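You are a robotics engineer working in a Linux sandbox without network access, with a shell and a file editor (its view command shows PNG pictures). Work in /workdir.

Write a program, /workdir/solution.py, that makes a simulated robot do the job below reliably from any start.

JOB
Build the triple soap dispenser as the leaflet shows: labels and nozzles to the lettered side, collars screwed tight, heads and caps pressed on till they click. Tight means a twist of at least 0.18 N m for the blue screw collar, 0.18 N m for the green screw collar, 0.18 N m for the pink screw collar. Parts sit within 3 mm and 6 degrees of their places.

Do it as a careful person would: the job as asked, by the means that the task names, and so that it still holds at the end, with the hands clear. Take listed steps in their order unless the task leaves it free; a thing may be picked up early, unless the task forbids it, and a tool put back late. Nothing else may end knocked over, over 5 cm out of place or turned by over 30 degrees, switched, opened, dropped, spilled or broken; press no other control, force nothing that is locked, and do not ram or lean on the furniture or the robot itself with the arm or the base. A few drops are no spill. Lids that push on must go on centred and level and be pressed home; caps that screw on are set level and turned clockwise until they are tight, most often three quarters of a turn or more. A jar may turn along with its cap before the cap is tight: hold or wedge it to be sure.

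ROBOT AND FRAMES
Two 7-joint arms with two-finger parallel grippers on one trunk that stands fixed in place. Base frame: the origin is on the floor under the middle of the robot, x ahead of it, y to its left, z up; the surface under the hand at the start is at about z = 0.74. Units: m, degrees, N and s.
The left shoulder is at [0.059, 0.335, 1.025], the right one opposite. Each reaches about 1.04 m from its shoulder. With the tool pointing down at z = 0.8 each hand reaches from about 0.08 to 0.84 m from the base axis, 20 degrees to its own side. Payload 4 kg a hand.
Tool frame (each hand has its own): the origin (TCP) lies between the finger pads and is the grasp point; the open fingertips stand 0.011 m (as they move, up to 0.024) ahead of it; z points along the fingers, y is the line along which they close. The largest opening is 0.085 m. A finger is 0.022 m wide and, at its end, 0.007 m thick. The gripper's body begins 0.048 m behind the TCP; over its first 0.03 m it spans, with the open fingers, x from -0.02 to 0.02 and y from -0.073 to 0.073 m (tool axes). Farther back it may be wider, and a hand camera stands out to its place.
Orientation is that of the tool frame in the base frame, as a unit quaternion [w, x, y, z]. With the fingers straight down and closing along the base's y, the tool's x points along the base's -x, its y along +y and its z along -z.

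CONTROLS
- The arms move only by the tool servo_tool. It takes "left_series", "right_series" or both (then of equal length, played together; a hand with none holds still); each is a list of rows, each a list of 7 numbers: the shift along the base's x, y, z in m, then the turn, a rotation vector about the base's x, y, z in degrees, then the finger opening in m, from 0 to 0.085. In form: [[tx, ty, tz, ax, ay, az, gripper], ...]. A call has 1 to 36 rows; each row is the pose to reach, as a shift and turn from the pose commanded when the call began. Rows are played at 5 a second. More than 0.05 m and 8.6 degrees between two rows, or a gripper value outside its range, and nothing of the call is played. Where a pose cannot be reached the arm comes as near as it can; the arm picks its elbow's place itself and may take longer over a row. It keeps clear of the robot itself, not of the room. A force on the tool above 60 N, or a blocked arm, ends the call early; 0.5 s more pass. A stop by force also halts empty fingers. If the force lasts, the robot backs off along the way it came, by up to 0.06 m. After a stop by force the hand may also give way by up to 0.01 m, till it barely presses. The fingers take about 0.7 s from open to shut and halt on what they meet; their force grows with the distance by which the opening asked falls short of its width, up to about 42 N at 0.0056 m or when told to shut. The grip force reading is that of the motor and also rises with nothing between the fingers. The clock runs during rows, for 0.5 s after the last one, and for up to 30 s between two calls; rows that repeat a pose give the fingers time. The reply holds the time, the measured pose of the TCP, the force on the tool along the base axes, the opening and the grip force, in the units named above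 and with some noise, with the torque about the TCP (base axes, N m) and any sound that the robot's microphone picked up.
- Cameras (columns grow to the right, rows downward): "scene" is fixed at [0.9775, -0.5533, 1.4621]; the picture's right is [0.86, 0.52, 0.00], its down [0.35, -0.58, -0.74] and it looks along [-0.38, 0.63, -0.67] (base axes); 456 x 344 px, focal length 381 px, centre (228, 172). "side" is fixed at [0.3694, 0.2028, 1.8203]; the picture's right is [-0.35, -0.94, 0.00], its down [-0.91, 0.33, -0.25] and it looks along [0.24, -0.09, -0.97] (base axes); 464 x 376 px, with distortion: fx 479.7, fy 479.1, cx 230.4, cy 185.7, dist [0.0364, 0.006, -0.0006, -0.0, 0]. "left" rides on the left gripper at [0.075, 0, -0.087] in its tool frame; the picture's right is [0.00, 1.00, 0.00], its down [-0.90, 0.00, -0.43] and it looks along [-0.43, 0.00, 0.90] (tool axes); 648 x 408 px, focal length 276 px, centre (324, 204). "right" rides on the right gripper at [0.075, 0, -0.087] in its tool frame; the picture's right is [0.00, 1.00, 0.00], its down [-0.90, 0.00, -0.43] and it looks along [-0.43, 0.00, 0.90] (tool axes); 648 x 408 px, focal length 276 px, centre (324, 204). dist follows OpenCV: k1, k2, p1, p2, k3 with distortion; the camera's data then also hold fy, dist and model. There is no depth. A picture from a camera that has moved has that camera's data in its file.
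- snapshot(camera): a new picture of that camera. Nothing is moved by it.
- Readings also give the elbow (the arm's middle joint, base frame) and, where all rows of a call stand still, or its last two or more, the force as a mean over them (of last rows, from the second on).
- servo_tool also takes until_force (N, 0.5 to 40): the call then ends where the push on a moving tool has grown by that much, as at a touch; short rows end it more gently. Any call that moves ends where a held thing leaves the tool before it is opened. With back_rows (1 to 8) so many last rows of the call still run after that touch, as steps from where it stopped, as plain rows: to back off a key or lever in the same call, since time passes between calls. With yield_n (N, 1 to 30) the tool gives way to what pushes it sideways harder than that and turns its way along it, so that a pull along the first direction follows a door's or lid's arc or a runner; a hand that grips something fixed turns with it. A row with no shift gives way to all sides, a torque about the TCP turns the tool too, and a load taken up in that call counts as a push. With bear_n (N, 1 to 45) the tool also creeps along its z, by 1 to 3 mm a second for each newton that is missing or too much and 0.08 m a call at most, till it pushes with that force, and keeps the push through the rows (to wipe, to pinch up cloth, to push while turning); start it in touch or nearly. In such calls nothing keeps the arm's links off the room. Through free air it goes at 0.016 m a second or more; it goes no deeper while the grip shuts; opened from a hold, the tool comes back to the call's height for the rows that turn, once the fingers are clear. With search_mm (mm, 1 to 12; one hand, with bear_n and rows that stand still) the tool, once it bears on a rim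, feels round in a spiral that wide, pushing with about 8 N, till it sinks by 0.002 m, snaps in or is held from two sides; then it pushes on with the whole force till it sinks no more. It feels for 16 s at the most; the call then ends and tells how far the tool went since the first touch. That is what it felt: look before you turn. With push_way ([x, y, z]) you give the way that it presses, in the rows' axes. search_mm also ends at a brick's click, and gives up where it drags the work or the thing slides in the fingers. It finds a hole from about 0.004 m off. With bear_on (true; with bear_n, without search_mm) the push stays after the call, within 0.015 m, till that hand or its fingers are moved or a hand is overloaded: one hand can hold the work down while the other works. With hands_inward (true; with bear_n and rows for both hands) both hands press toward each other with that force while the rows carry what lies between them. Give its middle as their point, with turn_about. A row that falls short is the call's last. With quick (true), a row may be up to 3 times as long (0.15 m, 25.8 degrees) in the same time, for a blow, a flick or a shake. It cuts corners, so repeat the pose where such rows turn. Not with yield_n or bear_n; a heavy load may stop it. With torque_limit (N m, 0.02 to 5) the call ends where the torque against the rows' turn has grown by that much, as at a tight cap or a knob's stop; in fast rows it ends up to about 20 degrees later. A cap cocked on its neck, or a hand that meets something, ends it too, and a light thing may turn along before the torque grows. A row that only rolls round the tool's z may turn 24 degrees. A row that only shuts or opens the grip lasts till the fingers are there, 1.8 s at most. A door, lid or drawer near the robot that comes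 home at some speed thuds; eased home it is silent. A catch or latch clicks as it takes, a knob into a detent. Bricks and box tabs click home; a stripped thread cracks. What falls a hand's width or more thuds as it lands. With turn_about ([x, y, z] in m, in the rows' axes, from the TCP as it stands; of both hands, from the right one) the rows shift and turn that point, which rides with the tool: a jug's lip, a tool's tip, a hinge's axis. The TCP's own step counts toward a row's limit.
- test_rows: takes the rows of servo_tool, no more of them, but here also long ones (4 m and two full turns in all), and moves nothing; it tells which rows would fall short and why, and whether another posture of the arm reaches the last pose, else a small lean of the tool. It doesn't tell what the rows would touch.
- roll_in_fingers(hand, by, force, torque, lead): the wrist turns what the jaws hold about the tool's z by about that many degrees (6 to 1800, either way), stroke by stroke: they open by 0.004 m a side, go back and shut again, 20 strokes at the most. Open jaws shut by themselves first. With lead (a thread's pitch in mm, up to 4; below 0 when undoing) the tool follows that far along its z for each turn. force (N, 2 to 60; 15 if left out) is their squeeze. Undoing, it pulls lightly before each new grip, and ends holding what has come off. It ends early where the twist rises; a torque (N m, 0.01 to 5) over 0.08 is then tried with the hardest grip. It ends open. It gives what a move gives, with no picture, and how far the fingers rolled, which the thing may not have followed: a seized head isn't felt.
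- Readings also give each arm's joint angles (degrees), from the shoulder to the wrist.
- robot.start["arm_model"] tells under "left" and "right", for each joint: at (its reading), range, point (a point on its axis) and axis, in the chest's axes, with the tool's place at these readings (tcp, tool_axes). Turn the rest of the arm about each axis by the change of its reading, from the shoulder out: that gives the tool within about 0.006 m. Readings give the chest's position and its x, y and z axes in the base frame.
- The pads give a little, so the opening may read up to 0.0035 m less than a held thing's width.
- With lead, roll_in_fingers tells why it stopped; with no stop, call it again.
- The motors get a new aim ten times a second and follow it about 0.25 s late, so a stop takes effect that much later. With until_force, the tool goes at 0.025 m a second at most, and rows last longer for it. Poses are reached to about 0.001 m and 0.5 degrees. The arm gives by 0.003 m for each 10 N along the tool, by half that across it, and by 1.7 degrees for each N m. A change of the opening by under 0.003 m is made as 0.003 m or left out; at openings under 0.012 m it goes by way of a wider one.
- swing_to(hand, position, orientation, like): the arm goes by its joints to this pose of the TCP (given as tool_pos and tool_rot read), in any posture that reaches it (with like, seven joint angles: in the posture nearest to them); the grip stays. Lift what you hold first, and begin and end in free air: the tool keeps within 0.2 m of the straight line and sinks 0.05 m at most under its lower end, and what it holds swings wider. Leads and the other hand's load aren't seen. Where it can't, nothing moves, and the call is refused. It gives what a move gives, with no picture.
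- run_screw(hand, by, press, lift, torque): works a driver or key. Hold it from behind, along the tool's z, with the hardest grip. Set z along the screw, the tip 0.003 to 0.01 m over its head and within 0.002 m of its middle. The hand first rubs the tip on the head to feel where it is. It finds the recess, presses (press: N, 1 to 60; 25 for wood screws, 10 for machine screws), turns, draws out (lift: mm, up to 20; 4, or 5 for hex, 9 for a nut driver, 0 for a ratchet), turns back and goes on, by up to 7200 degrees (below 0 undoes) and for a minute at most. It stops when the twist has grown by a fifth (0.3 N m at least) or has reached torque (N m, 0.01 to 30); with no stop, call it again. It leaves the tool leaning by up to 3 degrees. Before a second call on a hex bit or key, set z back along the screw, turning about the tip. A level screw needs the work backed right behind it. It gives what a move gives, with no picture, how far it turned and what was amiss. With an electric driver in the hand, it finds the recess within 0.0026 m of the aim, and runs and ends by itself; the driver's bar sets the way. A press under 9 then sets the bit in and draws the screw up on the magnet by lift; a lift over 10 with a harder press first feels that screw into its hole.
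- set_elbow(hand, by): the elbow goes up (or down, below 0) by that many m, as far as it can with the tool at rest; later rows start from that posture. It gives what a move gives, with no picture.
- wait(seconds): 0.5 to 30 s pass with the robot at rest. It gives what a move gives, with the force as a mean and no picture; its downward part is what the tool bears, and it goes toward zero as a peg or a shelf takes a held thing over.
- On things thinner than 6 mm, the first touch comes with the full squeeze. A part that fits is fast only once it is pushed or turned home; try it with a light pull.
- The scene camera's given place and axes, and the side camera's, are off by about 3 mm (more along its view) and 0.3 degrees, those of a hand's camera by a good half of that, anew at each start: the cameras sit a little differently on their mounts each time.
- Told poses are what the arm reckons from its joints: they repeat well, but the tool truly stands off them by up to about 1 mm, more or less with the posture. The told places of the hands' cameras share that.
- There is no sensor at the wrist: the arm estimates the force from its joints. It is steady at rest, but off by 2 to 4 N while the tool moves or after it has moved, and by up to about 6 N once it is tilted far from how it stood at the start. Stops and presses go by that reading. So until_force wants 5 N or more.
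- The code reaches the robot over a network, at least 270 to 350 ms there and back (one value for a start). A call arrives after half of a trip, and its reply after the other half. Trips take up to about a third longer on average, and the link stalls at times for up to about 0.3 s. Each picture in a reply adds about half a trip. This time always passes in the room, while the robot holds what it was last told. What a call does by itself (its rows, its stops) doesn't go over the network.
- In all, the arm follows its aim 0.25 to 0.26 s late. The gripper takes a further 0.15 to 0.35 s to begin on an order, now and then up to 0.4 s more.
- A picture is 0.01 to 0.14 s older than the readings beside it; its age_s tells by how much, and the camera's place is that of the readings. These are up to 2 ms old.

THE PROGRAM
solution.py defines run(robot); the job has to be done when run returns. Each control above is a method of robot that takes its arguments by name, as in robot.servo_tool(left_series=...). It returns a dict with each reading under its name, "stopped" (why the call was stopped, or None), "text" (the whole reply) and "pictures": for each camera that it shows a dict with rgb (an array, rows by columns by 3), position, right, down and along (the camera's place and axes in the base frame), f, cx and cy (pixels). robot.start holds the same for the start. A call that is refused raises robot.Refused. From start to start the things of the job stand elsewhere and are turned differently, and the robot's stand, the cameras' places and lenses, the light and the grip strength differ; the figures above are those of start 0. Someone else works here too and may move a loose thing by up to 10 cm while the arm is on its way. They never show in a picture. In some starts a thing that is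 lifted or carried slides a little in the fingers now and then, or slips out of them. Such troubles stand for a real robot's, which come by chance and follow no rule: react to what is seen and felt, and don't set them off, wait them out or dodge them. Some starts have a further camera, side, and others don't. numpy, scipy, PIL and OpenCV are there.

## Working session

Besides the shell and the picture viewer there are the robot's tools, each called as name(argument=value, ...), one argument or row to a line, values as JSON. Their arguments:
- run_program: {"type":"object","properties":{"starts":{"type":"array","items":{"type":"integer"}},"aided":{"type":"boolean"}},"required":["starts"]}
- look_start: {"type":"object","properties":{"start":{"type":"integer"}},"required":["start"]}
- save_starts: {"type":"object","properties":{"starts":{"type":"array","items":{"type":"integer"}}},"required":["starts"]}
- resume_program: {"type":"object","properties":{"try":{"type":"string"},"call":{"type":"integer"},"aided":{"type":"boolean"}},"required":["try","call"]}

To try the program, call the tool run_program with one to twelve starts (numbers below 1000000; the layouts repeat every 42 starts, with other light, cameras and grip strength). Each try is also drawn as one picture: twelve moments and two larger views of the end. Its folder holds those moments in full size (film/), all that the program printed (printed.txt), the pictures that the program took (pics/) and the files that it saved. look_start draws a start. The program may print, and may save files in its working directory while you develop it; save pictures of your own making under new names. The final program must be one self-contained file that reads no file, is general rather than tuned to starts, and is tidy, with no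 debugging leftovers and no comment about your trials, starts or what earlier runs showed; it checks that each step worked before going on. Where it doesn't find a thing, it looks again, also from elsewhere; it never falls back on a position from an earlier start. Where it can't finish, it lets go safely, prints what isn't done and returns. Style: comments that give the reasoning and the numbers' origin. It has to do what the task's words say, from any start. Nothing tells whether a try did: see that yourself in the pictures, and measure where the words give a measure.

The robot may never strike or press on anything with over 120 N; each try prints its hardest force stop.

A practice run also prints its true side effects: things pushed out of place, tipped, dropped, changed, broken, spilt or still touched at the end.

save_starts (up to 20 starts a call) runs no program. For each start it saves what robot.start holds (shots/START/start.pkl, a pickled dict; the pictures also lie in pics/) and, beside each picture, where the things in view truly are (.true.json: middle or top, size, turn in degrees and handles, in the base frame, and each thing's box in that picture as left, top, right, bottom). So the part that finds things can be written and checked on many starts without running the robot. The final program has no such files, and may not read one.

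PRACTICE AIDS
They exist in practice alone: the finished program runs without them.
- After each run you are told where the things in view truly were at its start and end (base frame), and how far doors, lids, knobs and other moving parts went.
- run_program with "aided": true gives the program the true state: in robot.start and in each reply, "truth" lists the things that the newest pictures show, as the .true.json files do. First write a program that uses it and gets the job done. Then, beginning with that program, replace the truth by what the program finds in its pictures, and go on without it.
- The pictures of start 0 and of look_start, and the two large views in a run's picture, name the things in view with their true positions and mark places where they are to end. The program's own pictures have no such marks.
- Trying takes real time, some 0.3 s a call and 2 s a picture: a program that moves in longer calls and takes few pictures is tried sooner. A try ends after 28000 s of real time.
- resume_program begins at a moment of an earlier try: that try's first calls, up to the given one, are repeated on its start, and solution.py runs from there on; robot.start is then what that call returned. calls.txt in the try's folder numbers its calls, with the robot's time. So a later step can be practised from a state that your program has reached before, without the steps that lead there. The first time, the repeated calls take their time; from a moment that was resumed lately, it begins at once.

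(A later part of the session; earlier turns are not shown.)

```bash
cd /workdir && cat src/d_*.py src/e_*.py
```

```text
# ------------------------------------------------------------------------------------------------
# The parts. Sizes were measured by fitting these shapes to close pictures. A part's frame has its
# origin under its axis; labels and nozzles face its -y, and blue is at the stand's -x.
# ------------------------------------------------------------------------------------------------

TABLE = 0.74
COLOURS = ("blue", "green", "pink")
POCKETS = (-68, 0, 68)      # mm along the stand, in the order of COLOURS
POSTS = (-114, 114)
SLOTS = (-50, 0, 50)        # mm along the rack that holds the inserts


class Kind:
    """A shape, how to find it and how to hold it; lengths are given in mm.

    It looks the same again after `period` degrees (0: round). Standing `rest` above the table, it
    is sought by its cross-section at the `levels`, which repeats after `outline_period` degrees.
    After a fall it is sought at the `leans`, in `steps` of degrees for its axis and about that.

    The pads close on its `width` within a `span` of heights, or on its `flats`, given as the tool's
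    yaw and the place along x. Where it stands, the fingertips go as `low` as this, and its axis
    passes `bite` behind them. It may be let go on the table at the leans in `rests`."""

    def __init__(self, shape, period=0, rest=0.0, levels=(), outline_period=None, leans=range(0, 181, 30), steps=(30, 30),
                 width=0.0, span=(0, 0), flats=None, low=0.0, bite=0.0, rests=(0, 20, 90, 180)):
        self.shape, self.period, self.rest, self.levels = shape, period, rest / 1e3, levels
        self.outline_period, self.leans, self.steps = outline_period or period, leans, steps
        self.width, self.span, self.flats = width / 1e3, np.divide(span, 1e3), flats
        self.low, self.bite, self.rests = low / 1e3, bite / 1e3, rests
        self.cloud = shape.surface()
        self.middle, self.girth = self.cloud.mean(axis=0) * (0, 0, 1), max(s.r + s.half.min() for s in shape.solids)
        self.size = np.linalg.norm(self.cloud - self.middle, axis=1).max()


STAND = Kind(Shape(
    [Prism(3, 0, 29.7, 127, 37, edges="tB", n=60)]
    + [Prism(7, 29.7, 93.5, x=x, edges="Ts", n=12) for x in POSTS]
    + [Prism(4, 93.5, 113, x=x, edges="s", n=12) for x in POSTS],
    [Prism(0, 8, 29.71, 24.7, 24.7, x=x, edges="tb", n=24) for x in POCKETS]),
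    period=360, levels=(2, 29), outline_period=180)
BOTTLE = Kind(Shape(
    [Prism(4.5, 0, 84, 19.2, 19.2), Prism(14, 84, 112.5, edges="TS")],
    [Prism(10.7, 60, 112.51, edges="t")], "hue"),
    period=360, levels=(3, 83), outline_period=90, leans=(0, 20, 40, 60, 75, 90, 110, 180), steps=(15, 45),
    width=28, span=(85, 112), low=88, bite=12, rests=(0, 90))
YOKE = Kind(Shape(
    [Prism(6, 0, 8, 121, 18, edges="TB", n=60)],
    [Prism(15.3, -0.01, 8.01, x=x, edges="t", n=20) for x in POCKETS]
    + [Prism(4.8, -0.01, 8.01, x=x, edges="t", n=12) for x in POSTS], "dark"),
    period=180, rest=14, levels=(7,), leans=(0, 12, 25, 45), steps=(15, 6),
    width=48, flats=[(yaw, x) for yaw in (0, 180) for x in (0, -68, 68)], low=-2, bite=6, rests=(0,))
CAP = Kind(Shape(
    [Prism(10.4, 0, 15.5), Prism(8.6, 15.5, 19, edges="T")],
    [Prism(4.3, -0.01, 13, edges="B", n=12)], "dark"),
    levels=(1, 15), width=20.8, span=(0, 15.5), low=4, bite=7)
INSERT = Kind(Shape(
    [Prism(3, 0, 44, edges="SB", n=20), Prism(7, 44, 52, edges=""), Prism(9.8, 52, 78, edges="S", n=20),
     Prism(13.4, 78, 80, edges="tB", n=24), Prism(6.9, 80, 102, edges="ts", n=16), Prism(3.7, 102, 120, edges="ts", n=12)]),
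    leans=(0, 20, 40, 55, 70, 82, 95, 110), steps=(8, 0), width=13.6, span=(80, 102), low=83, bite=9, rests=(82, 55))
COLLAR = Kind(Shape(
    [Prism(17.3, 0, 17.5)],
    [Prism(7.5, 15, 17.51, edges="tB", n=20), Prism(14.7, -0.01, 15.01, edges="B", n=20)], "hue"),
    levels=(1, 17), width=34.6, span=(0, 17.5), low=5, bite=6)
HEAD = Kind(Shape(
    [Prism(11.9, 0, 16.6), Prism(10.7, 16.6, 20, edges="T"), Prism(0.5, 13, 17.5, 3.4, 13.5, y=-22, edges="TB", n=24)],
    [Prism(5.3, -0.01, 12, edges="B", n=12)], "hue"),
    period=360, levels=(15,), width=23.8, span=(0, 16.6), low=4, bite=7)
RACK = Kind(Shape(
    [Prism(0.5, 82, 90, 84.5, 24.5, edges="tb", n=40), Prism(0.5, 0, 7, 84.5, 34.5, edges="TB", n=40)]
    + [Prism(0.5, 7, 82, 4, 24.5, x=x, edges="") for x in (-80, 80)], look="hue"), period=180, levels=(5, 89))
LABEL = Kind(Shape([Prism(1, 5, 25, 30, 0.5, y=-40)]))     # on the stand, before each pocket
TRESTLE = Kind(Shape([Prism(0.5, 0, 14, 5, 36, x=x, edges="") for x in (-34, 34)]), period=180)


class Part:
    def __init__(self, name, kind, pose=None, colour=None):
        self.name, self.kind, self.pose, self.colour = name, kind, pose, colour
        self.last_seen = None       # x and y, while it has no pose
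        self.front_known = False    # for labelled parts: whether the pose tells which side has the label
        self.racked = kind is INSERT

    def lose(self, where):
        self.pose, self.last_seen, self.front_known = None, where[:2], False

    def at(self, pose):
        return Part(self.name, self.kind, pose, self.colour)

    @property
    def middle(self):
        return carry(self.pose, self.kind.middle)

    @property
    def stands(self):
        return lean_of(self.pose) < 0.1

    @property
    def cloud(self):
        return carry(self.pose, self.kind.cloud)


def fingertips(opening):
    """How far ahead of the TCP the tips stand: the fingers swing forward as they close."""
    return float(np.interp(opening, (0.02, 0.045, 0.06, 0.072, 0.085), (0.024, 0.022, 0.019, 0.016, 0.011)))


def gripper_boxes(opening):
    """One half (y > 0) of the gripper as boxes, by low and high corner in the tool frame. Sizes are
    from its description and from pictures that one hand took of the other."""
    w, tip = opening * 500, fingertips(opening) * 1e3
    return np.array([
        [(-11, w, tip - 6), (11, w + 7, tip)],                          # fingertip
        [(-11, w, tip - 44), (11, w + 14, tip - 6)],                    # pad
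        [(-18, w, -100), (18, w + 32, tip - 43)],                       # linkage
        [(-18, w, -100), (18, (w + 32 + 70) / 2, -35)],
        [(-20, 0, -100), (20, max(70, w + 32), -48)],                   # palm
        [(-56, 0, -125), (100, 45, -78)],                               # camera and its bracket
        [(-56, 0, -380), (80, 55, -125)]]) / 1e3                        # wrist
# ------------------------------------------------------------------------------------------------
# Seeing: pictures, and fitting shapes to their edges
# ------------------------------------------------------------------------------------------------

# Weights on r, g, b that answer to one colour and not to grey, so shadows leave no edge in them.
HUE = {"blue": (-1.0, 0.0, 1.0), "green": (-0.5, 1.0, -0.5), "pink": (1.0, -1.0, 0.0),
       "wood": (1.0, 0.0, -1.0), "white": (-0.7, 0.0, 1.3)}


def ramp(value, low, high):
    return np.clip((value - low) / (high - low), 0, 1)


class View:
    """A picture, scaled so that the table reads (1, 1, 1) whatever the light and the camera."""

    def __init__(self, picture, arm):
        self.lens = np.array([[picture["f"], 0, picture["cx"] - 0.5], [0, picture["f"], picture["cy"] - 0.5], [0, 0, 1]])
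        self.arm, self.tool, self.maps = arm, arm.pose, {}
        self.held = [arm.load.at(arm.pose @ arm.grip)] if arm.load else []
        half = gripper_boxes(arm.width)[:5]
        self.boxes = np.concatenate([half, np.sort(half * (1, -1, 1), axis=1)])
        rgb = np.asarray(picture["rgb"], np.float32)
        self.size = rgb.shape[1::-1]
        pixels = rgb[:int(0.6 * len(rgb)):4, ::4].reshape(-1, 3)
        grey = pixels[(np.ptp(pixels, axis=1) < 0.2 * pixels.max(axis=1)) & (pixels.min(axis=1) > 85)]
        self.rgb = rgb / np.float32(np.median(grey, axis=0) if len(grey) > 200 else 150.0)

    @property
    def pose(self):
        return self.tool @ self.arm.mount

    def from_tool(self, tool):
        """The same camera with the tool elsewhere, to foresee what it would show from there."""
        view, move = copy.copy(self), tool @ inverse(self.tool)
        view.tool, view.held = tool, [part.at(move @ part.pose) for part in self.held]
        return view

    def project(self, points):
        """Pixels and depths."""
        local = carry(inverse(self.pose), points)
        return (local @ self.lens[:2].T) / np.maximum(local[..., 2:], 0.004), local[..., 2]

    def sample(self, image, pixels):
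        pixels = np.float32(pixels)
        return cv2.remap(image, pixels[..., 0], pixels[..., 1], cv2.INTER_LINEAR, borderMode=cv2.BORDER_REPLICATE)

    def likeness(self, colour):
        """For each pixel, from 0 to 1, how much it looks like this colour."""
        if colour not in self.maps:
            r, g, b = cv2.split(cv2.GaussianBlur(self.rgb, (0, 0), 0.7))
            total = r + g + b + 0.25            # the constant keeps the grain of black things colourless
            self.maps[colour] = np.float32({
                "blue": lambda: ramp((b - r) / total, 0.07, 0.13) * ramp(b, 0.15, 0.3),
                "green": lambda: ramp((g - np.maximum(r, b)) / total, 0.035, 0.075),
                "pink": lambda: ramp((r - g) / total, 0.07, 0.13) * ramp((b - g) / total, -0.02, 0.0),
                "wood": lambda: ramp((r - b) / total, 0.06, 0.12) * ramp((g - b) / total, 0.02, 0.05) * (r > g),
                "slate": lambda: np.interp(cv2.blur((b - r) / total, (3, 3)), (-0.004, 0.018, 0.05, 0.08), (0, 1, 1, 0)),
                "black": lambda: ramp(-np.maximum(np.maximum(r, g), b), -0.75, -0.42),
                "white": lambda: ramp(np.minimum(r, b) / self.shade(g), 1.06, 1.2),
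                "bare": lambda: ramp(g, 0.55, 0.7) * ramp(-np.ptp([r, g, b], axis=0) / total, -0.05, -0.03),
            }[colour]())
        return self.maps[colour]

    def shade(self, light):
        """How bright the table is round each pixel; white parts are only a fifth brighter."""
        return cv2.medianBlur(np.uint8(128 * np.where(self.likeness("bare") > 0.5, np.minimum(light, 1.9), 1.0)), 71) / 128

    def open_pixels(self, parts):
        """1 where neither the gripper nor one of these parts is in the picture."""
        mask = np.ones(self.size[::-1], np.uint8)
        solids = [carry(self.tool, list(itertools.product(*box.T))) for box in self.boxes]
        solids += [carry(part.pose, s.corners) for part in parts + self.held for s in part.kind.shape.solids]
        for corners in solids:
            pixels, depth = self.project(corners)
            if depth.min() > 0.005:
                cv2.fillConvexPoly(mask, cv2.convexHull(np.int32(np.round(pixels))), 0)
        return np.float32(cv2.erode(mask, np.ones((3, 3), np.uint8), borderValue=0))

    def shows(self, points, parts, but=None, margin=4):
        """Which points are in the picture and hidden neither by the gripper nor by a part."""
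        pixels, depth = self.project(points)
        shown = (depth > 0.02) & ((pixels > margin) & (pixels < np.subtract(self.size, margin + 1))).all(axis=1)
        eye = self.pose[:3, 3]
        if shown.any():
            start = carry(inverse(self.tool), eye)
            way = carry(inverse(self.tool), points) - start
            cuts = (self.boxes[:, :, None] - start) / np.where(np.abs(way) < 1e-9, 1e-9, way)
            enter, leave = cuts.min(axis=1).max(axis=2), cuts.max(axis=1).min(axis=2)
            shown &= ~((enter < leave) & (enter < 1) & (leave > 0)).any(axis=0)
        way = points - eye
        way /= np.linalg.norm(way, axis=1, keepdims=True)
        for part in parts + self.held:
            shape = part.kind.shape
            middle = carry(part.pose, (0, 0, shape.height / 2)) - eye
            test = shown & (middle @ middle - (way @ middle) ** 2 < shape.radius ** 2 + shape.height ** 2 / 4)
            if test.any() and part is not but:
                back = inverse(part.pose)
                shown[test] = ~shape.blocks(carry(back, points[test]), carry(back, eye))
        return shown

    def detail(self, points, parts, but=None):
        """How well the points show, as the mean of the pixels to a millimetre at each."""
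        distance = np.linalg.norm(points - self.pose[:3, 3], axis=1)
        return float((self.shows(points, parts, but, margin=10) * 0.001 * self.lens[0, 0] / distance).mean())


class Edges:
    """A part's edges in one view: their points, how each one's pixel moves across the edge with the
    point (`pull`), how far off the picture's edge lies (`off`, in pixels) and how clear it is.
    They are sought `reach` m to either side, and 2 pixels at least."""

    def __init__(self, part, view, reach, others):
        shape, eye = part.kind.shape, view.pose[:3, 3]
        points, across, hole, outline, seen = shape.edges(carry(inverse(part.pose), eye))
        points, across = carry(part.pose, points), across @ part.pose[:3, :3].T
        for side in (0.0015, -0.0015):          # an edge next to a cover would be taken for the cover's
            if seen.any():
                seen[seen] = view.shows(points[seen] + side * across[seen], others, but=part)
        self.view, self.points = view, points[seen]
        self.pull, self.off, self.weight, self.reach = np.zeros((0, 3)), np.zeros(0), np.zeros(0), np.zeros(0)
        if not seen.any():
            return
        pixels, depth = view.project(self.points)
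        normal = across[seen] @ view.pose[:3, :2]
        scale = np.linalg.norm(normal, axis=1, keepdims=True)
        normal /= scale
        self.pull = across[seen] * view.lens[0, 0] / (depth[:, None] * scale)

        reach = max(2, round(reach * view.lens[0, 0] / np.median(depth)))
        steps = np.arange(-reach - 3, reach + 3.01, 0.5)
        line = pixels[:, None] + steps[:, None] * normal[:, None]
        profile = sum(view.sample(view.rgb, line + k * (normal[:, ::-1] * (1, -1))[:, None]) for k in (-1, 0, 1)) / 3
        slope = gaussian_filter1d(profile, 1.6, axis=1, order=1) * 2
        answer = np.sqrt((slope ** 2).mean(axis=2))
        if shape.look == "hue":
            answer[outline[seen]] = -(slope @ HUE[part.colour])[outline[seen]]
            answer[hole[seen]] = np.maximum(slope.mean(axis=2), slope @ HUE[part.colour])[hole[seen]]
        elif shape.look == "dark":
            answer[outline[seen]] = slope.mean(axis=2)[outline[seen]]
        peak = (answer >= np.roll(answer, 1, axis=1)) & (answer >= np.roll(answer, -1, axis=1)) & (np.abs(steps) <= reach)
        best = np.where(peak, answer * np.exp(-0.8 * (steps / reach) ** 2), -1).argmax(axis=1).clip(1, len(steps) - 2)
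        rows = np.arange(len(best))
        before, top, after = (answer[rows, best + k] for k in (-1, 0, 1))
        self.off = steps[best] + 0.25 * np.clip((before - after) / np.minimum(before - 2 * top + after, -1e-9), -2, 2)
        self.reach = np.full(len(rows), reach)
        self.weight = ramp(top, 0.012, 0.05) * peak[rows, best]        # grain alone gives slopes of about 0.01

    def slopes(self, about):
        """How `off` shrinks with a shift (m) and a turn (degrees) about this point."""
        return np.hstack([self.pull, np.radians(np.cross(self.points - about, self.pull))])


EDGE_NOISE = 0.6    # pixels; about twice the scatter, since neighbouring points err alike


def solve(edges, slopes, moved, freedom):
    """The step that best explains the edges, ignoring strays, given that the unknowns have already
    `moved` from where they were believed to within `freedom`; the doubt left in each; and the share
    of the edge points that then lie within a pixel of a clear edge."""
    off, weight, reach = (np.concatenate([getattr(e, name) for e in edges]) for name in ("off", "weight", "reach"))
    prior = 1 / np.maximum(freedom, 1e-7) ** 2
    step = np.zeros(len(prior))
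    for narrowing in np.geomspace(1, 4, 6):
        weights = weight / (1 + ((off - slopes @ step) * narrowing / reach) ** 2) ** 2 / EDGE_NOISE ** 2
        normal = slopes.T @ (slopes * weights[:, None]) + np.diag(prior)
        step = np.linalg.solve(normal, slopes.T @ (weights * off) - prior * moved)
    support = (np.sqrt(weight) * (np.abs(off - slopes @ step) < 1.0)).sum() / max(len(off), 1)
    return step, np.sqrt(np.diag(np.linalg.inv(normal))), float(support)


def nudge(step, about):
    return frame(about + step[:3], turn(step[3:])) @ frame(-about)


def narrowing_from(reach):
    return [reach / 2 ** k for k in range(5) if reach / 2 ** k > 0.0012] + [0.0, 0.0]


class Fit:
    """Moves the parts as one body onto their edges in the views. `freedom` gives the doubt in x, y, z
    and in the turns about them, along the axes of `pivot` and about its origin."""

    def __init__(self, parts, views, others, freedom, reach, pivot=None):
        pivot = frame(parts[0].pose[:3, 3]) if pivot is None else pivot
        axes = np.kron(np.eye(2), pivot[:3, :3])
        self.moved = np.zeros(6)
        for within in narrowing_from(reach):
            edges = [Edges(part, view, within, others) for part in parts for view in views]
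            slopes = np.concatenate([e.slopes(pivot[:3, 3]) for e in edges]) @ axes
            step, self.doubt, self.support = solve(edges, slopes, self.moved, np.array(freedom, float))
            for part in parts:
                part.pose = nudge(axes @ step, pivot[:3, 3]) @ part.pose
            pivot = shifted(pivot, *(axes @ step)[:3])
            self.moved += step
        self.count = len(slopes)


def on_table(xy, yaw, z=0.0):
    return (xy, xy, z, 0, 0, yaw)


def calibrate(arm, views, parts):
    """Finds how the camera sits on its mount: the same parts must show in the same places in views
    taken with the tool turned different ways. The parts' places are solved along with it."""
    parts = [part.at(part.pose) for part in parts]
    freedom = np.array([0.002] * 3 + [0.25] * 3 + [0.003, 0.003, 2.0] * len(parts))
    moved = np.zeros(len(freedom))
    for within in narrowing_from(0.006):
        edges, slopes = [], []
        for (k, part), view in itertools.product(enumerate(parts), views):
            edges.append(Edges(part, view, within, parts))
            slopes.append(np.zeros((len(edges[-1].off), len(freedom))))
            slopes[-1][:, :6] = -edges[-1].slopes(view.pose[:3, 3]) @ np.kron(np.eye(2), view.pose[:3, :3])
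            slopes[-1][:, 6 + 3 * k:9 + 3 * k] = edges[-1].slopes(part.pose[:3, 3])[:, [0, 1, 5]]
        step = solve(edges, np.concatenate(slopes), moved, freedom)[0]
        moved += step
        arm.mount = arm.mount @ nudge(step[:6], np.zeros(3))
        for part, (x, y, yaw) in zip(parts, step[6:].reshape(-1, 3)):
            part.pose = nudge(np.array([x, y, 0, 0, 0, yaw]), part.pose[:3, 3]) @ part.pose
```

```bash
cd /workdir && cat src/f_*.py
```

```text
# ------------------------------------------------------------------------------------------------
# Finding a thing that has fallen, whichever way up it lies
# ------------------------------------------------------------------------------------------------

def lookalikes(part, known):
    """The known things that show the part's colour too."""
    alike = [other for other in known if other.colour == part.colour or (other.colour, part.colour) == ("slate", "black")
             or (other.kind is BOTTLE and part.colour in ("white", "black"))]
    return alike + [Part("label", LABEL, stand.pose @ frame((x / 1e3, 0, 0))) for stand in known if stand.kind is STAND
                    for colour, x in zip(COLOURS, POCKETS) if colour == part.colour]


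def sighting(part, views, known, room, area, refuted=()):
    """The point where the views show a patch of the part's colour that no known thing explains, and
    its contrast, from 0 to 1. It is taken to be low down unless the views agree on a higher place."""
    ground, alike, best = Ground(area, 0.004), lookalikes(part, known), (0.0, None)
    allowed = room.holds(ground.xy, -0.01)
    for point in refuted:
        allowed &= np.linalg.norm(ground.xy - point[:2], axis=2) > 0.03
    for z in np.arange(0.01, 0.14, 0.015) if len(views) > 1 else [0.01]:
        filled = ground.footprints(views, lambda view: view.likeness(part.colour), [TABLE + z], alike)[0]
        inner, outer = (cv2.GaussianBlur(filled, (0, 0), spread * part.kind.girth / ground.cell) for spread in (0.6, 2.4))
        contrast = (inner - outer) * allowed * (1 - 2 * z)
        peak = np.unravel_index(contrast.argmax(), contrast.shape)
        if contrast[peak] > best[0]:
            best = (float(contrast[peak]), np.array([*ground.xy[peak], TABLE + z]))
    return best


class Window:
    """One view round a point, on a small grid square to the line of sight: 1 where it shows the
    part's colour, -1 where it does not, and about 0 where something else covers or explains it."""
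    HALF = 48

    def __init__(self, view, part, known, middle, cell):
        self.eye = view.pose[:3, 3]
        self.axes = Rotation.align_vectors([middle - self.eye], [(0, 0, 1)])[0].as_matrix()
        self.scale = length(middle - self.eye) / cell
        rows, columns = np.mgrid[-self.HALF:self.HALF + 1, -self.HALF:self.HALF + 1] * cell
        points = middle + columns[..., None] * self.axes[:, 0] + rows[..., None] * self.axes[:, 1]
        pixels = view.project(points)[0]
        likeness = view.sample(cv2.GaussianBlur(view.likeness(part.colour), (0, 0), 0.4 * view.lens[0, 0] / self.scale), pixels)
        if part.kind is BOTTLE:         # its label is 36 mm wide
            likeness = cv2.morphologyEx(likeness, cv2.MORPH_CLOSE, disc(13))
        if part.kind is INSERT:         # only the lit half of its width is brighter than the table
            likeness = np.minimum(2.5 * likeness, 1)
        level = self.eye + (points - self.eye) * np.clip((middle[2] - self.eye[2]) / (points[..., 2:] - self.eye[2]), 0.3, 1)
        self.free = (view.sample(view.open_pixels(lookalikes(part, known)), pixels)
                     * np.maximum(view.shows(level.reshape(-1, 3), known).reshape(rows.shape), likeness))
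        self.votes = np.float32((2 * likeness - 1) * self.free - 0.1 * (1 - self.free))

    def cells(self, points):
        local = (points - self.eye) @ self.axes
        return np.float32(local[..., :2] * self.scale / local[..., 2:] + self.HALF)

    def outline(self, kind, pose):
        mask = np.zeros(self.votes.shape, np.float32)
        for s in kind.shape.solids:
            cv2.fillConvexPoly(mask, cv2.convexHull(np.int32(16 * self.cells(carry(pose, s.corners)))), 1, shift=4)
        return mask


def rough_poses(part, views, known, point, count=8):
    """The unlike poses near this point whose outlines take in most of the part's colour."""
    kind, ranked, poses = part.kind, [], []
    windows = [Window(view, part, known, point, kind.size / 20) for view in views]
    shifts = np.stack(np.mgrid[-13:14, -13:14, -8:9], axis=-1).reshape(-1, 3) * kind.size / 16
    cells = [window.cells(point + shifts)[None] for window in windows]
    step, spin = kind.steps
    for lean in kind.leans:
        ways = np.linspace(0, 360, max(1, round(360 * math.sin(math.radians(lean)) / step)), endpoint=False)
        for way, about in itertools.product(ways, np.arange(0, kind.outline_period, spin) if kind.period else [0]):
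            pose = frame(point, turn((0, 0, way)) @ turn((0, lean, 0)) @ turn((0, 0, about))) @ frame(-kind.middle)
            votes = sum(cv2.remap(cv2.filter2D(window.votes, -1, window.outline(kind, pose)[20:-20, 20:-20], borderType=cv2.BORDER_CONSTANT),
                                  at, None, cv2.INTER_LINEAR)[0] for window, at in zip(windows, cells))
            votes[carry(pose, kind.cloud)[:, 2].min() + shifts[:, 2] < TABLE - kind.size / 16] = -np.inf
            ranked.append((votes.max(), shifted(pose, *shifts[votes.argmax()])))
    for _, pose in sorted(ranked, key=lambda entry: -entry[0]):
        if len(poses) < count and all(length(turn_between(pose, other)) > 1.2 * step for other in poses):
            poses.append(pose)
    return poses


def recognise(part, views, known, point):
    """Looks for the part near this point and sets its pose; tells whether it was found. Outlines
    hardly tell top from bottom, so the best of them are fitted to the edges both ways up."""
    kind = part.kind
    point = carry(rough_poses(part, views, known, point)[0], kind.middle)
    poses = rough_poses(part, views, known, point)
    poses += [pose @ frame(2 * kind.middle, turn((0, 180, 0))) for pose in poses[:3] if kind is not YOKE]
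    windows = [Window(view, part, known, point, kind.size / 20) for view in views]
    fits = []
    for pose in poses:
        trial = part.at(pose)
        for reach in (max(kind.size / 7, 0.003), 0.003):
            fit = Fit([trial], views, known, (reach, reach, reach, *np.divide(kind.steps, 2)[[0, 0, 1]] * (1, 1, bool(kind.period))),
                      reach, pivot=trial.pose @ frame(kind.middle))
        masks = [window.outline(kind, trial.pose) for window in windows]
        fill = (sum((mask * window.votes).sum() for mask, window in zip(masks, windows))
                / max(sum((mask * window.free).sum() for mask, window in zip(masks, windows)), 1))
        sunk = max(0.0, TABLE - 0.002 - trial.cloud[:, 2].min())
        fits.append((fit.support + fill / 4 - sunk / 0.02, fit, fill, trial.pose))
    fits.sort(key=lambda entry: -entry[0])
    _, fit, fill, pose = fits[0]
    log(part.name, [(round(float(a), 2), round(b.support, 2), b.count, round(float(c), 2), round(lean_of(p))) for a, b, c, p in fits[:4]])
    if fit.support < 0.45 or fit.count < 30 or fill < -0.3:
        return False
    part.pose = settled(part.at(pose), views, known, fit.support)
    return True


def settled(part, views, known, support):
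    """A free fit is off by up to 4 degrees and 2 mm. So the part is taken to stand upright, and to
    touch the table, where the edges allow that."""
    if lean_of(part.pose) < 12:
        trial = part.at(upright(*part.middle, yaw_of(part.pose)) @ frame(-part.kind.middle))
        if Fit([trial], views, known, on_table(0.002, 3 if part.kind.period else 0, 0.002), 0.002).support > support - 0.08:
            part = trial
    gap = part.cloud[:, 2].min() - TABLE
    if gap < 0.003:
        part.pose = shifted(part.pose, z=-gap)
        Fit([part], views, known, on_table(0.002, 0), 0.002)
    return part.pose
# ------------------------------------------------------------------------------------------------
# Finding things on the table
# ------------------------------------------------------------------------------------------------

class Ground:
    """A piece of the table (x and y from, x and y to) as a grid onto which pictures are mapped."""

    def __init__(self, area, cell):
        self.corner, self.cell = np.array(area[:2]), cell
        self.shape = tuple(int((high - low) / cell) for low, high in zip(area[:2], area[2:]))
        self.xy = self.corner + cell * np.stack(np.mgrid[:self.shape[0], :self.shape[1]], axis=-1)

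    def map(self, view, image, z):
        """The image as it would lie on the level plane at this height; 0 where it has nothing."""
        plane = np.array([[0, self.cell, self.corner[0]], [self.cell, 0, self.corner[1]], [0, 0, z], [0, 0, 1]])
        to_picture = view.lens @ (inverse(view.pose) @ plane)[:3]
        mapped = cv2.warpPerspective(image, to_picture, self.shape[::-1], flags=cv2.INTER_LINEAR | cv2.WARP_INVERSE_MAP)
        mapped[(self.xy - view.pose[:2, 3]) @ view.pose[:2, 2] + (z - view.pose[2, 3]) * view.pose[2, 2] < 0.02] = 0
        return mapped

    def footprints(self, views, image_of, levels, known):
        """Where something stands that shows in image_of(view) at all these heights, as a mean over the
        views, and where any view sees. The known parts hide what is behind them; near views count most."""
        total, weight = np.zeros((2, *self.shape), np.float32)
        for view in views:
            free = view.open_pixels(known)
            seen = np.min([self.map(view, free, z) for z in levels], axis=0) > 0.9
            seen = seen * (0.1 / (((self.xy - view.pose[:2, 3]) ** 2).sum(axis=2) + 0.1)) ** 2
            total += seen * np.min([self.map(view, image_of(view), z) for z in levels], axis=0)
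            weight += seen
        return total / np.maximum(weight, 1e-6), weight > 0.02


def disc(cells):
    return cv2.getStructuringElement(cv2.MORPH_ELLIPSE, (cells, cells))


def largest_patch(mask):
    """The convex outline of the mask's largest patch, filled."""
    patch = np.zeros(mask.shape, np.uint8)
    outlines = cv2.findContours(np.uint8(mask), cv2.RETR_EXTERNAL, cv2.CHAIN_APPROX_SIMPLE)[0]
    if outlines:
        cv2.fillConvexPoly(patch, cv2.convexHull(max(outlines, key=cv2.contourArea)), 1)
    return patch


class Room:
    """The table's front and right edges, and what stands on it besides the job: leaflet and caddy."""

    def __init__(self, views):
        self.ground = ground = Ground((0.12, -0.75, 1.15, 0.75), 0.005)
        x, y = ground.xy[..., 0], ground.xy[..., 1]
        bare = ground.footprints(views, lambda view: view.likeness("bare"), [TABLE], [])[0]
        self.front = float(x[np.argmax(bare[:, np.abs(y[0]) < 0.55].mean(axis=1) > 0.6), 0])
        gap = (bare[(x[:, 0] > self.front) & (x[:, 0] < self.front + 0.3)].mean(axis=0) < 0.3) & (y[0] < -0.5)
        self.right = float(y[0, gap].max(initial=-0.7))
        self.area = (self.front - 0.03, self.right - 0.03, self.front + 0.62, 0.64)

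        # Paper reads over 1.17 and the caddy under 0.5; the table's rear half reads 0.7 to 1.05.
        light, seen = ground.footprints(views, lambda view: view.rgb.mean(axis=2), [TABLE], [])
        rear = seen & (x > self.front + 0.33)
        leaflet = largest_patch(cv2.morphologyEx(np.uint8(rear & (light > 1.13)), cv2.MORPH_CLOSE, disc(3)))
        caddy = largest_patch(cv2.morphologyEx(np.uint8(rear & (light < 0.55)), cv2.MORPH_OPEN, disc(21)))
        self.clutter = np.float32(leaflet | caddy)
        # The leaflet leans back by 30 degrees and is 0.26 m high; the caddy's rim is 0.13 m high, its handle 0.21.
        height = np.maximum(np.minimum(1.73 * ground.cell * np.cumsum(leaflet, axis=0), 0.27) * leaflet,
                            np.minimum(0.14 + ground.cell * cv2.distanceTransform(caddy, cv2.DIST_L2, 3), 0.22) * caddy)
        height = cv2.dilate(np.float32(height), disc(3))[::2, ::2]
        lowest = cv2.erode(height, disc(3))
        self.cloud = np.array([(*xy, TABLE + z) for xy, low, top in zip(ground.xy[::2, ::2][height > 0], lowest[height > 0], height[height > 0])
                               for z in np.arange(top, low - 0.005, -0.01)]).reshape(-1, 3)

    def holds(self, xy, margin=0.0):
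        """Whether these points are on the open table, by this margin."""
        free = (cv2.distanceTransform(np.uint8(self.clutter == 0), cv2.DIST_L2, 3) - cv2.distanceTransform(np.uint8(self.clutter), cv2.DIST_L2, 3)) * self.ground.cell
        cell = np.clip(np.int32((xy - self.ground.corner) / self.ground.cell), 0, np.subtract(self.ground.shape, 1))
        return (free[cell[..., 0], cell[..., 1]] > margin) & (xy > np.add((self.front, self.right), margin)).all(axis=-1)


def candidates(part, views, known, room, area, count=3):
    """Poses at which the part's footprint is filled with its colour and has none around it, with
    that contrast from 0 to 1, the best first."""
    kind = part.kind
    ground = Ground(area, 0.005 if kind.shape.radius > 0.05 else 0.0025)
    levels = [TABLE + kind.rest + z / 1e3 for z in kind.levels]
    filled, seen = ground.footprints(views, lambda view: view.likeness(part.colour), levels, known)
    if kind.shape.radius > 0.05:        # holes, pockets and inserts leave gaps of up to 30 mm in the big parts
        filled = cv2.morphologyEx(filled, cv2.MORPH_CLOSE, disc(7))
    seen = np.float32(seen & (ground.xy > (room.front, room.right)).all(axis=-1))
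    size = math.ceil((kind.shape.radius + 0.012) / ground.cell)
    grid = np.stack([*np.mgrid[-size:size + 1, -size:size + 1] * ground.cell, np.zeros((2 * size + 1,) * 2)], axis=-1)
    solids = [s for s in kind.shape.solids if s.z0 < kind.levels[-1] / 1e3 <= s.z1]
    spacing = math.degrees(0.005 / kind.shape.radius)
    best, best_yaw = np.zeros((2, *ground.shape))
    for yaw in np.arange(0, kind.outline_period, spacing) if kind.outline_period else [0.0]:
        distance = np.min([s.flat_distance((grid @ turn((0, 0, yaw)))[..., :2]) for s in solids], axis=0)
        means = []
        for zone, unseen in ((distance < -0.001, 0.0), ((distance > 0.002) & (distance < 0.006 + ground.cell), 0.5)):
            zone = np.float32(zone / zone.sum())
            share, found = (cv2.filter2D(image, -1, zone, borderType=cv2.BORDER_CONSTANT) for image in (seen, filled * seen))
            means.append((found + unseen * np.maximum(0.7 - share, 0)) / np.maximum(share, 0.7))
        better = means[0] - means[1] > best
        best[better], best_yaw[better] = (means[0] - means[1])[better], yaw
    best *= room.holds(ground.xy)
    found = []
    for _ in range(count):
        peak = np.unravel_index(best.argmax(), best.shape)
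        found.append((float(best[peak]), upright(*ground.xy[peak], TABLE + kind.rest, best_yaw[peak])))
        best[np.linalg.norm(ground.xy - ground.xy[peak], axis=2) < max(0.02, kind.shape.radius / 2)] = 0
    return found


def locate(part, views, known, room, area):
    """Looks for the part standing on the table and sets its pose; tells whether it was found. Each
    view judges by itself, since two of them may disagree by some millimetres about a place."""
    best, yaw = (0.0, None), 8 if part.kind.period else 0
    for contrast, pose in candidates(part, views, known, room, area):
        if contrast > max(0.2, best[0]):
            trial = part.at(pose)
            clearest = sorted(views, key=lambda view: -view.detail(trial.cloud[::5], known))[:3]
            Fit([trial], clearest, known, on_table(0.005, yaw), 0.006 + trial.kind.shape.radius / 20)
            fits = [Fit([trial.at(trial.pose)], [view], known, on_table(0.003, yaw / 4), 0.004) for view in clearest]
            support = sum(fit.support * fit.count for fit in fits) / max(sum(fit.count for fit in fits), 1)
            log(part.name, round(contrast, 2), round(support, 2), np.round(trial.pose[:2, 3], 3))
            if support > 0.45 and contrast * support > best[0]:
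                best = (contrast * support, trial.pose)
    if best[0]:
        part.pose = best[1]
    return best[0] > 0


def sharpness(view, points, normal):
    """How many pixels a centimetre takes up across a patch that faces this way."""
    way = view.pose[:3, 3] - points.mean(axis=0)
    return max(0.0, 0.01 * view.lens[0, 0] * (way @ normal) / length(way) ** 2)


def label_patches(part, pose):
    """Where the labels would be with the part in this pose: points, and the colour that tells. The
    stand has three coloured ones of 56 by 16 mm; a bottle's is white, on a wall of its own colour."""
    if part.kind is STAND:
        return [(carry(pose, np.array([(x + dx, -40.5, z) for dx in range(-20, 21, 5) for z in (13, 15, 17)]) / 1e3), colour)
                for colour, x in zip(COLOURS, POCKETS)]
    return [(carry(pose, np.array([(x, -24.2, z) for x in (-10, -5, 0, 5, 10) for z in range(32, 61, 7)]) / 1e3), part.colour)]


def read_front(part, views, others):
    """Turns the pose of a bottle or the stand so that its -y is the labelled side; tells whether
    that side could be made out."""
    sides = [part.pose @ upright(0, 0, 0, yaw) for yaw in range(0, 360, part.kind.outline_period)]
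    evidence, marks = [], []
    for pose in sides:
        total = weight = 0.0
        for (points, colour), view in itertools.product(label_patches(part, pose), views):
            pixels, shown = sharpness(view, points, -pose[:3, 1]), view.shows(points, others, but=part)
            if pixels > 1.5 and shown.mean() > 0.5:
                share = view.sample(view.likeness(colour), view.project(points[shown])[0][None]).mean()
                total += pixels * ((share - 0.25 if part.kind is STAND else 0.65 - share))
                weight += pixels
        marks.append((round(float(total / max(weight, 1e-6)), 2), round(float(weight), 1)))
        evidence.append(total / max(weight, 4.0))       # an unseen side has none either way
    log(part.name, marks)
    part.pose = sides[int(np.argmax(evidence))]
    first, second = sorted(evidence)[:-3:-1]
    return first - second > 0.2
```

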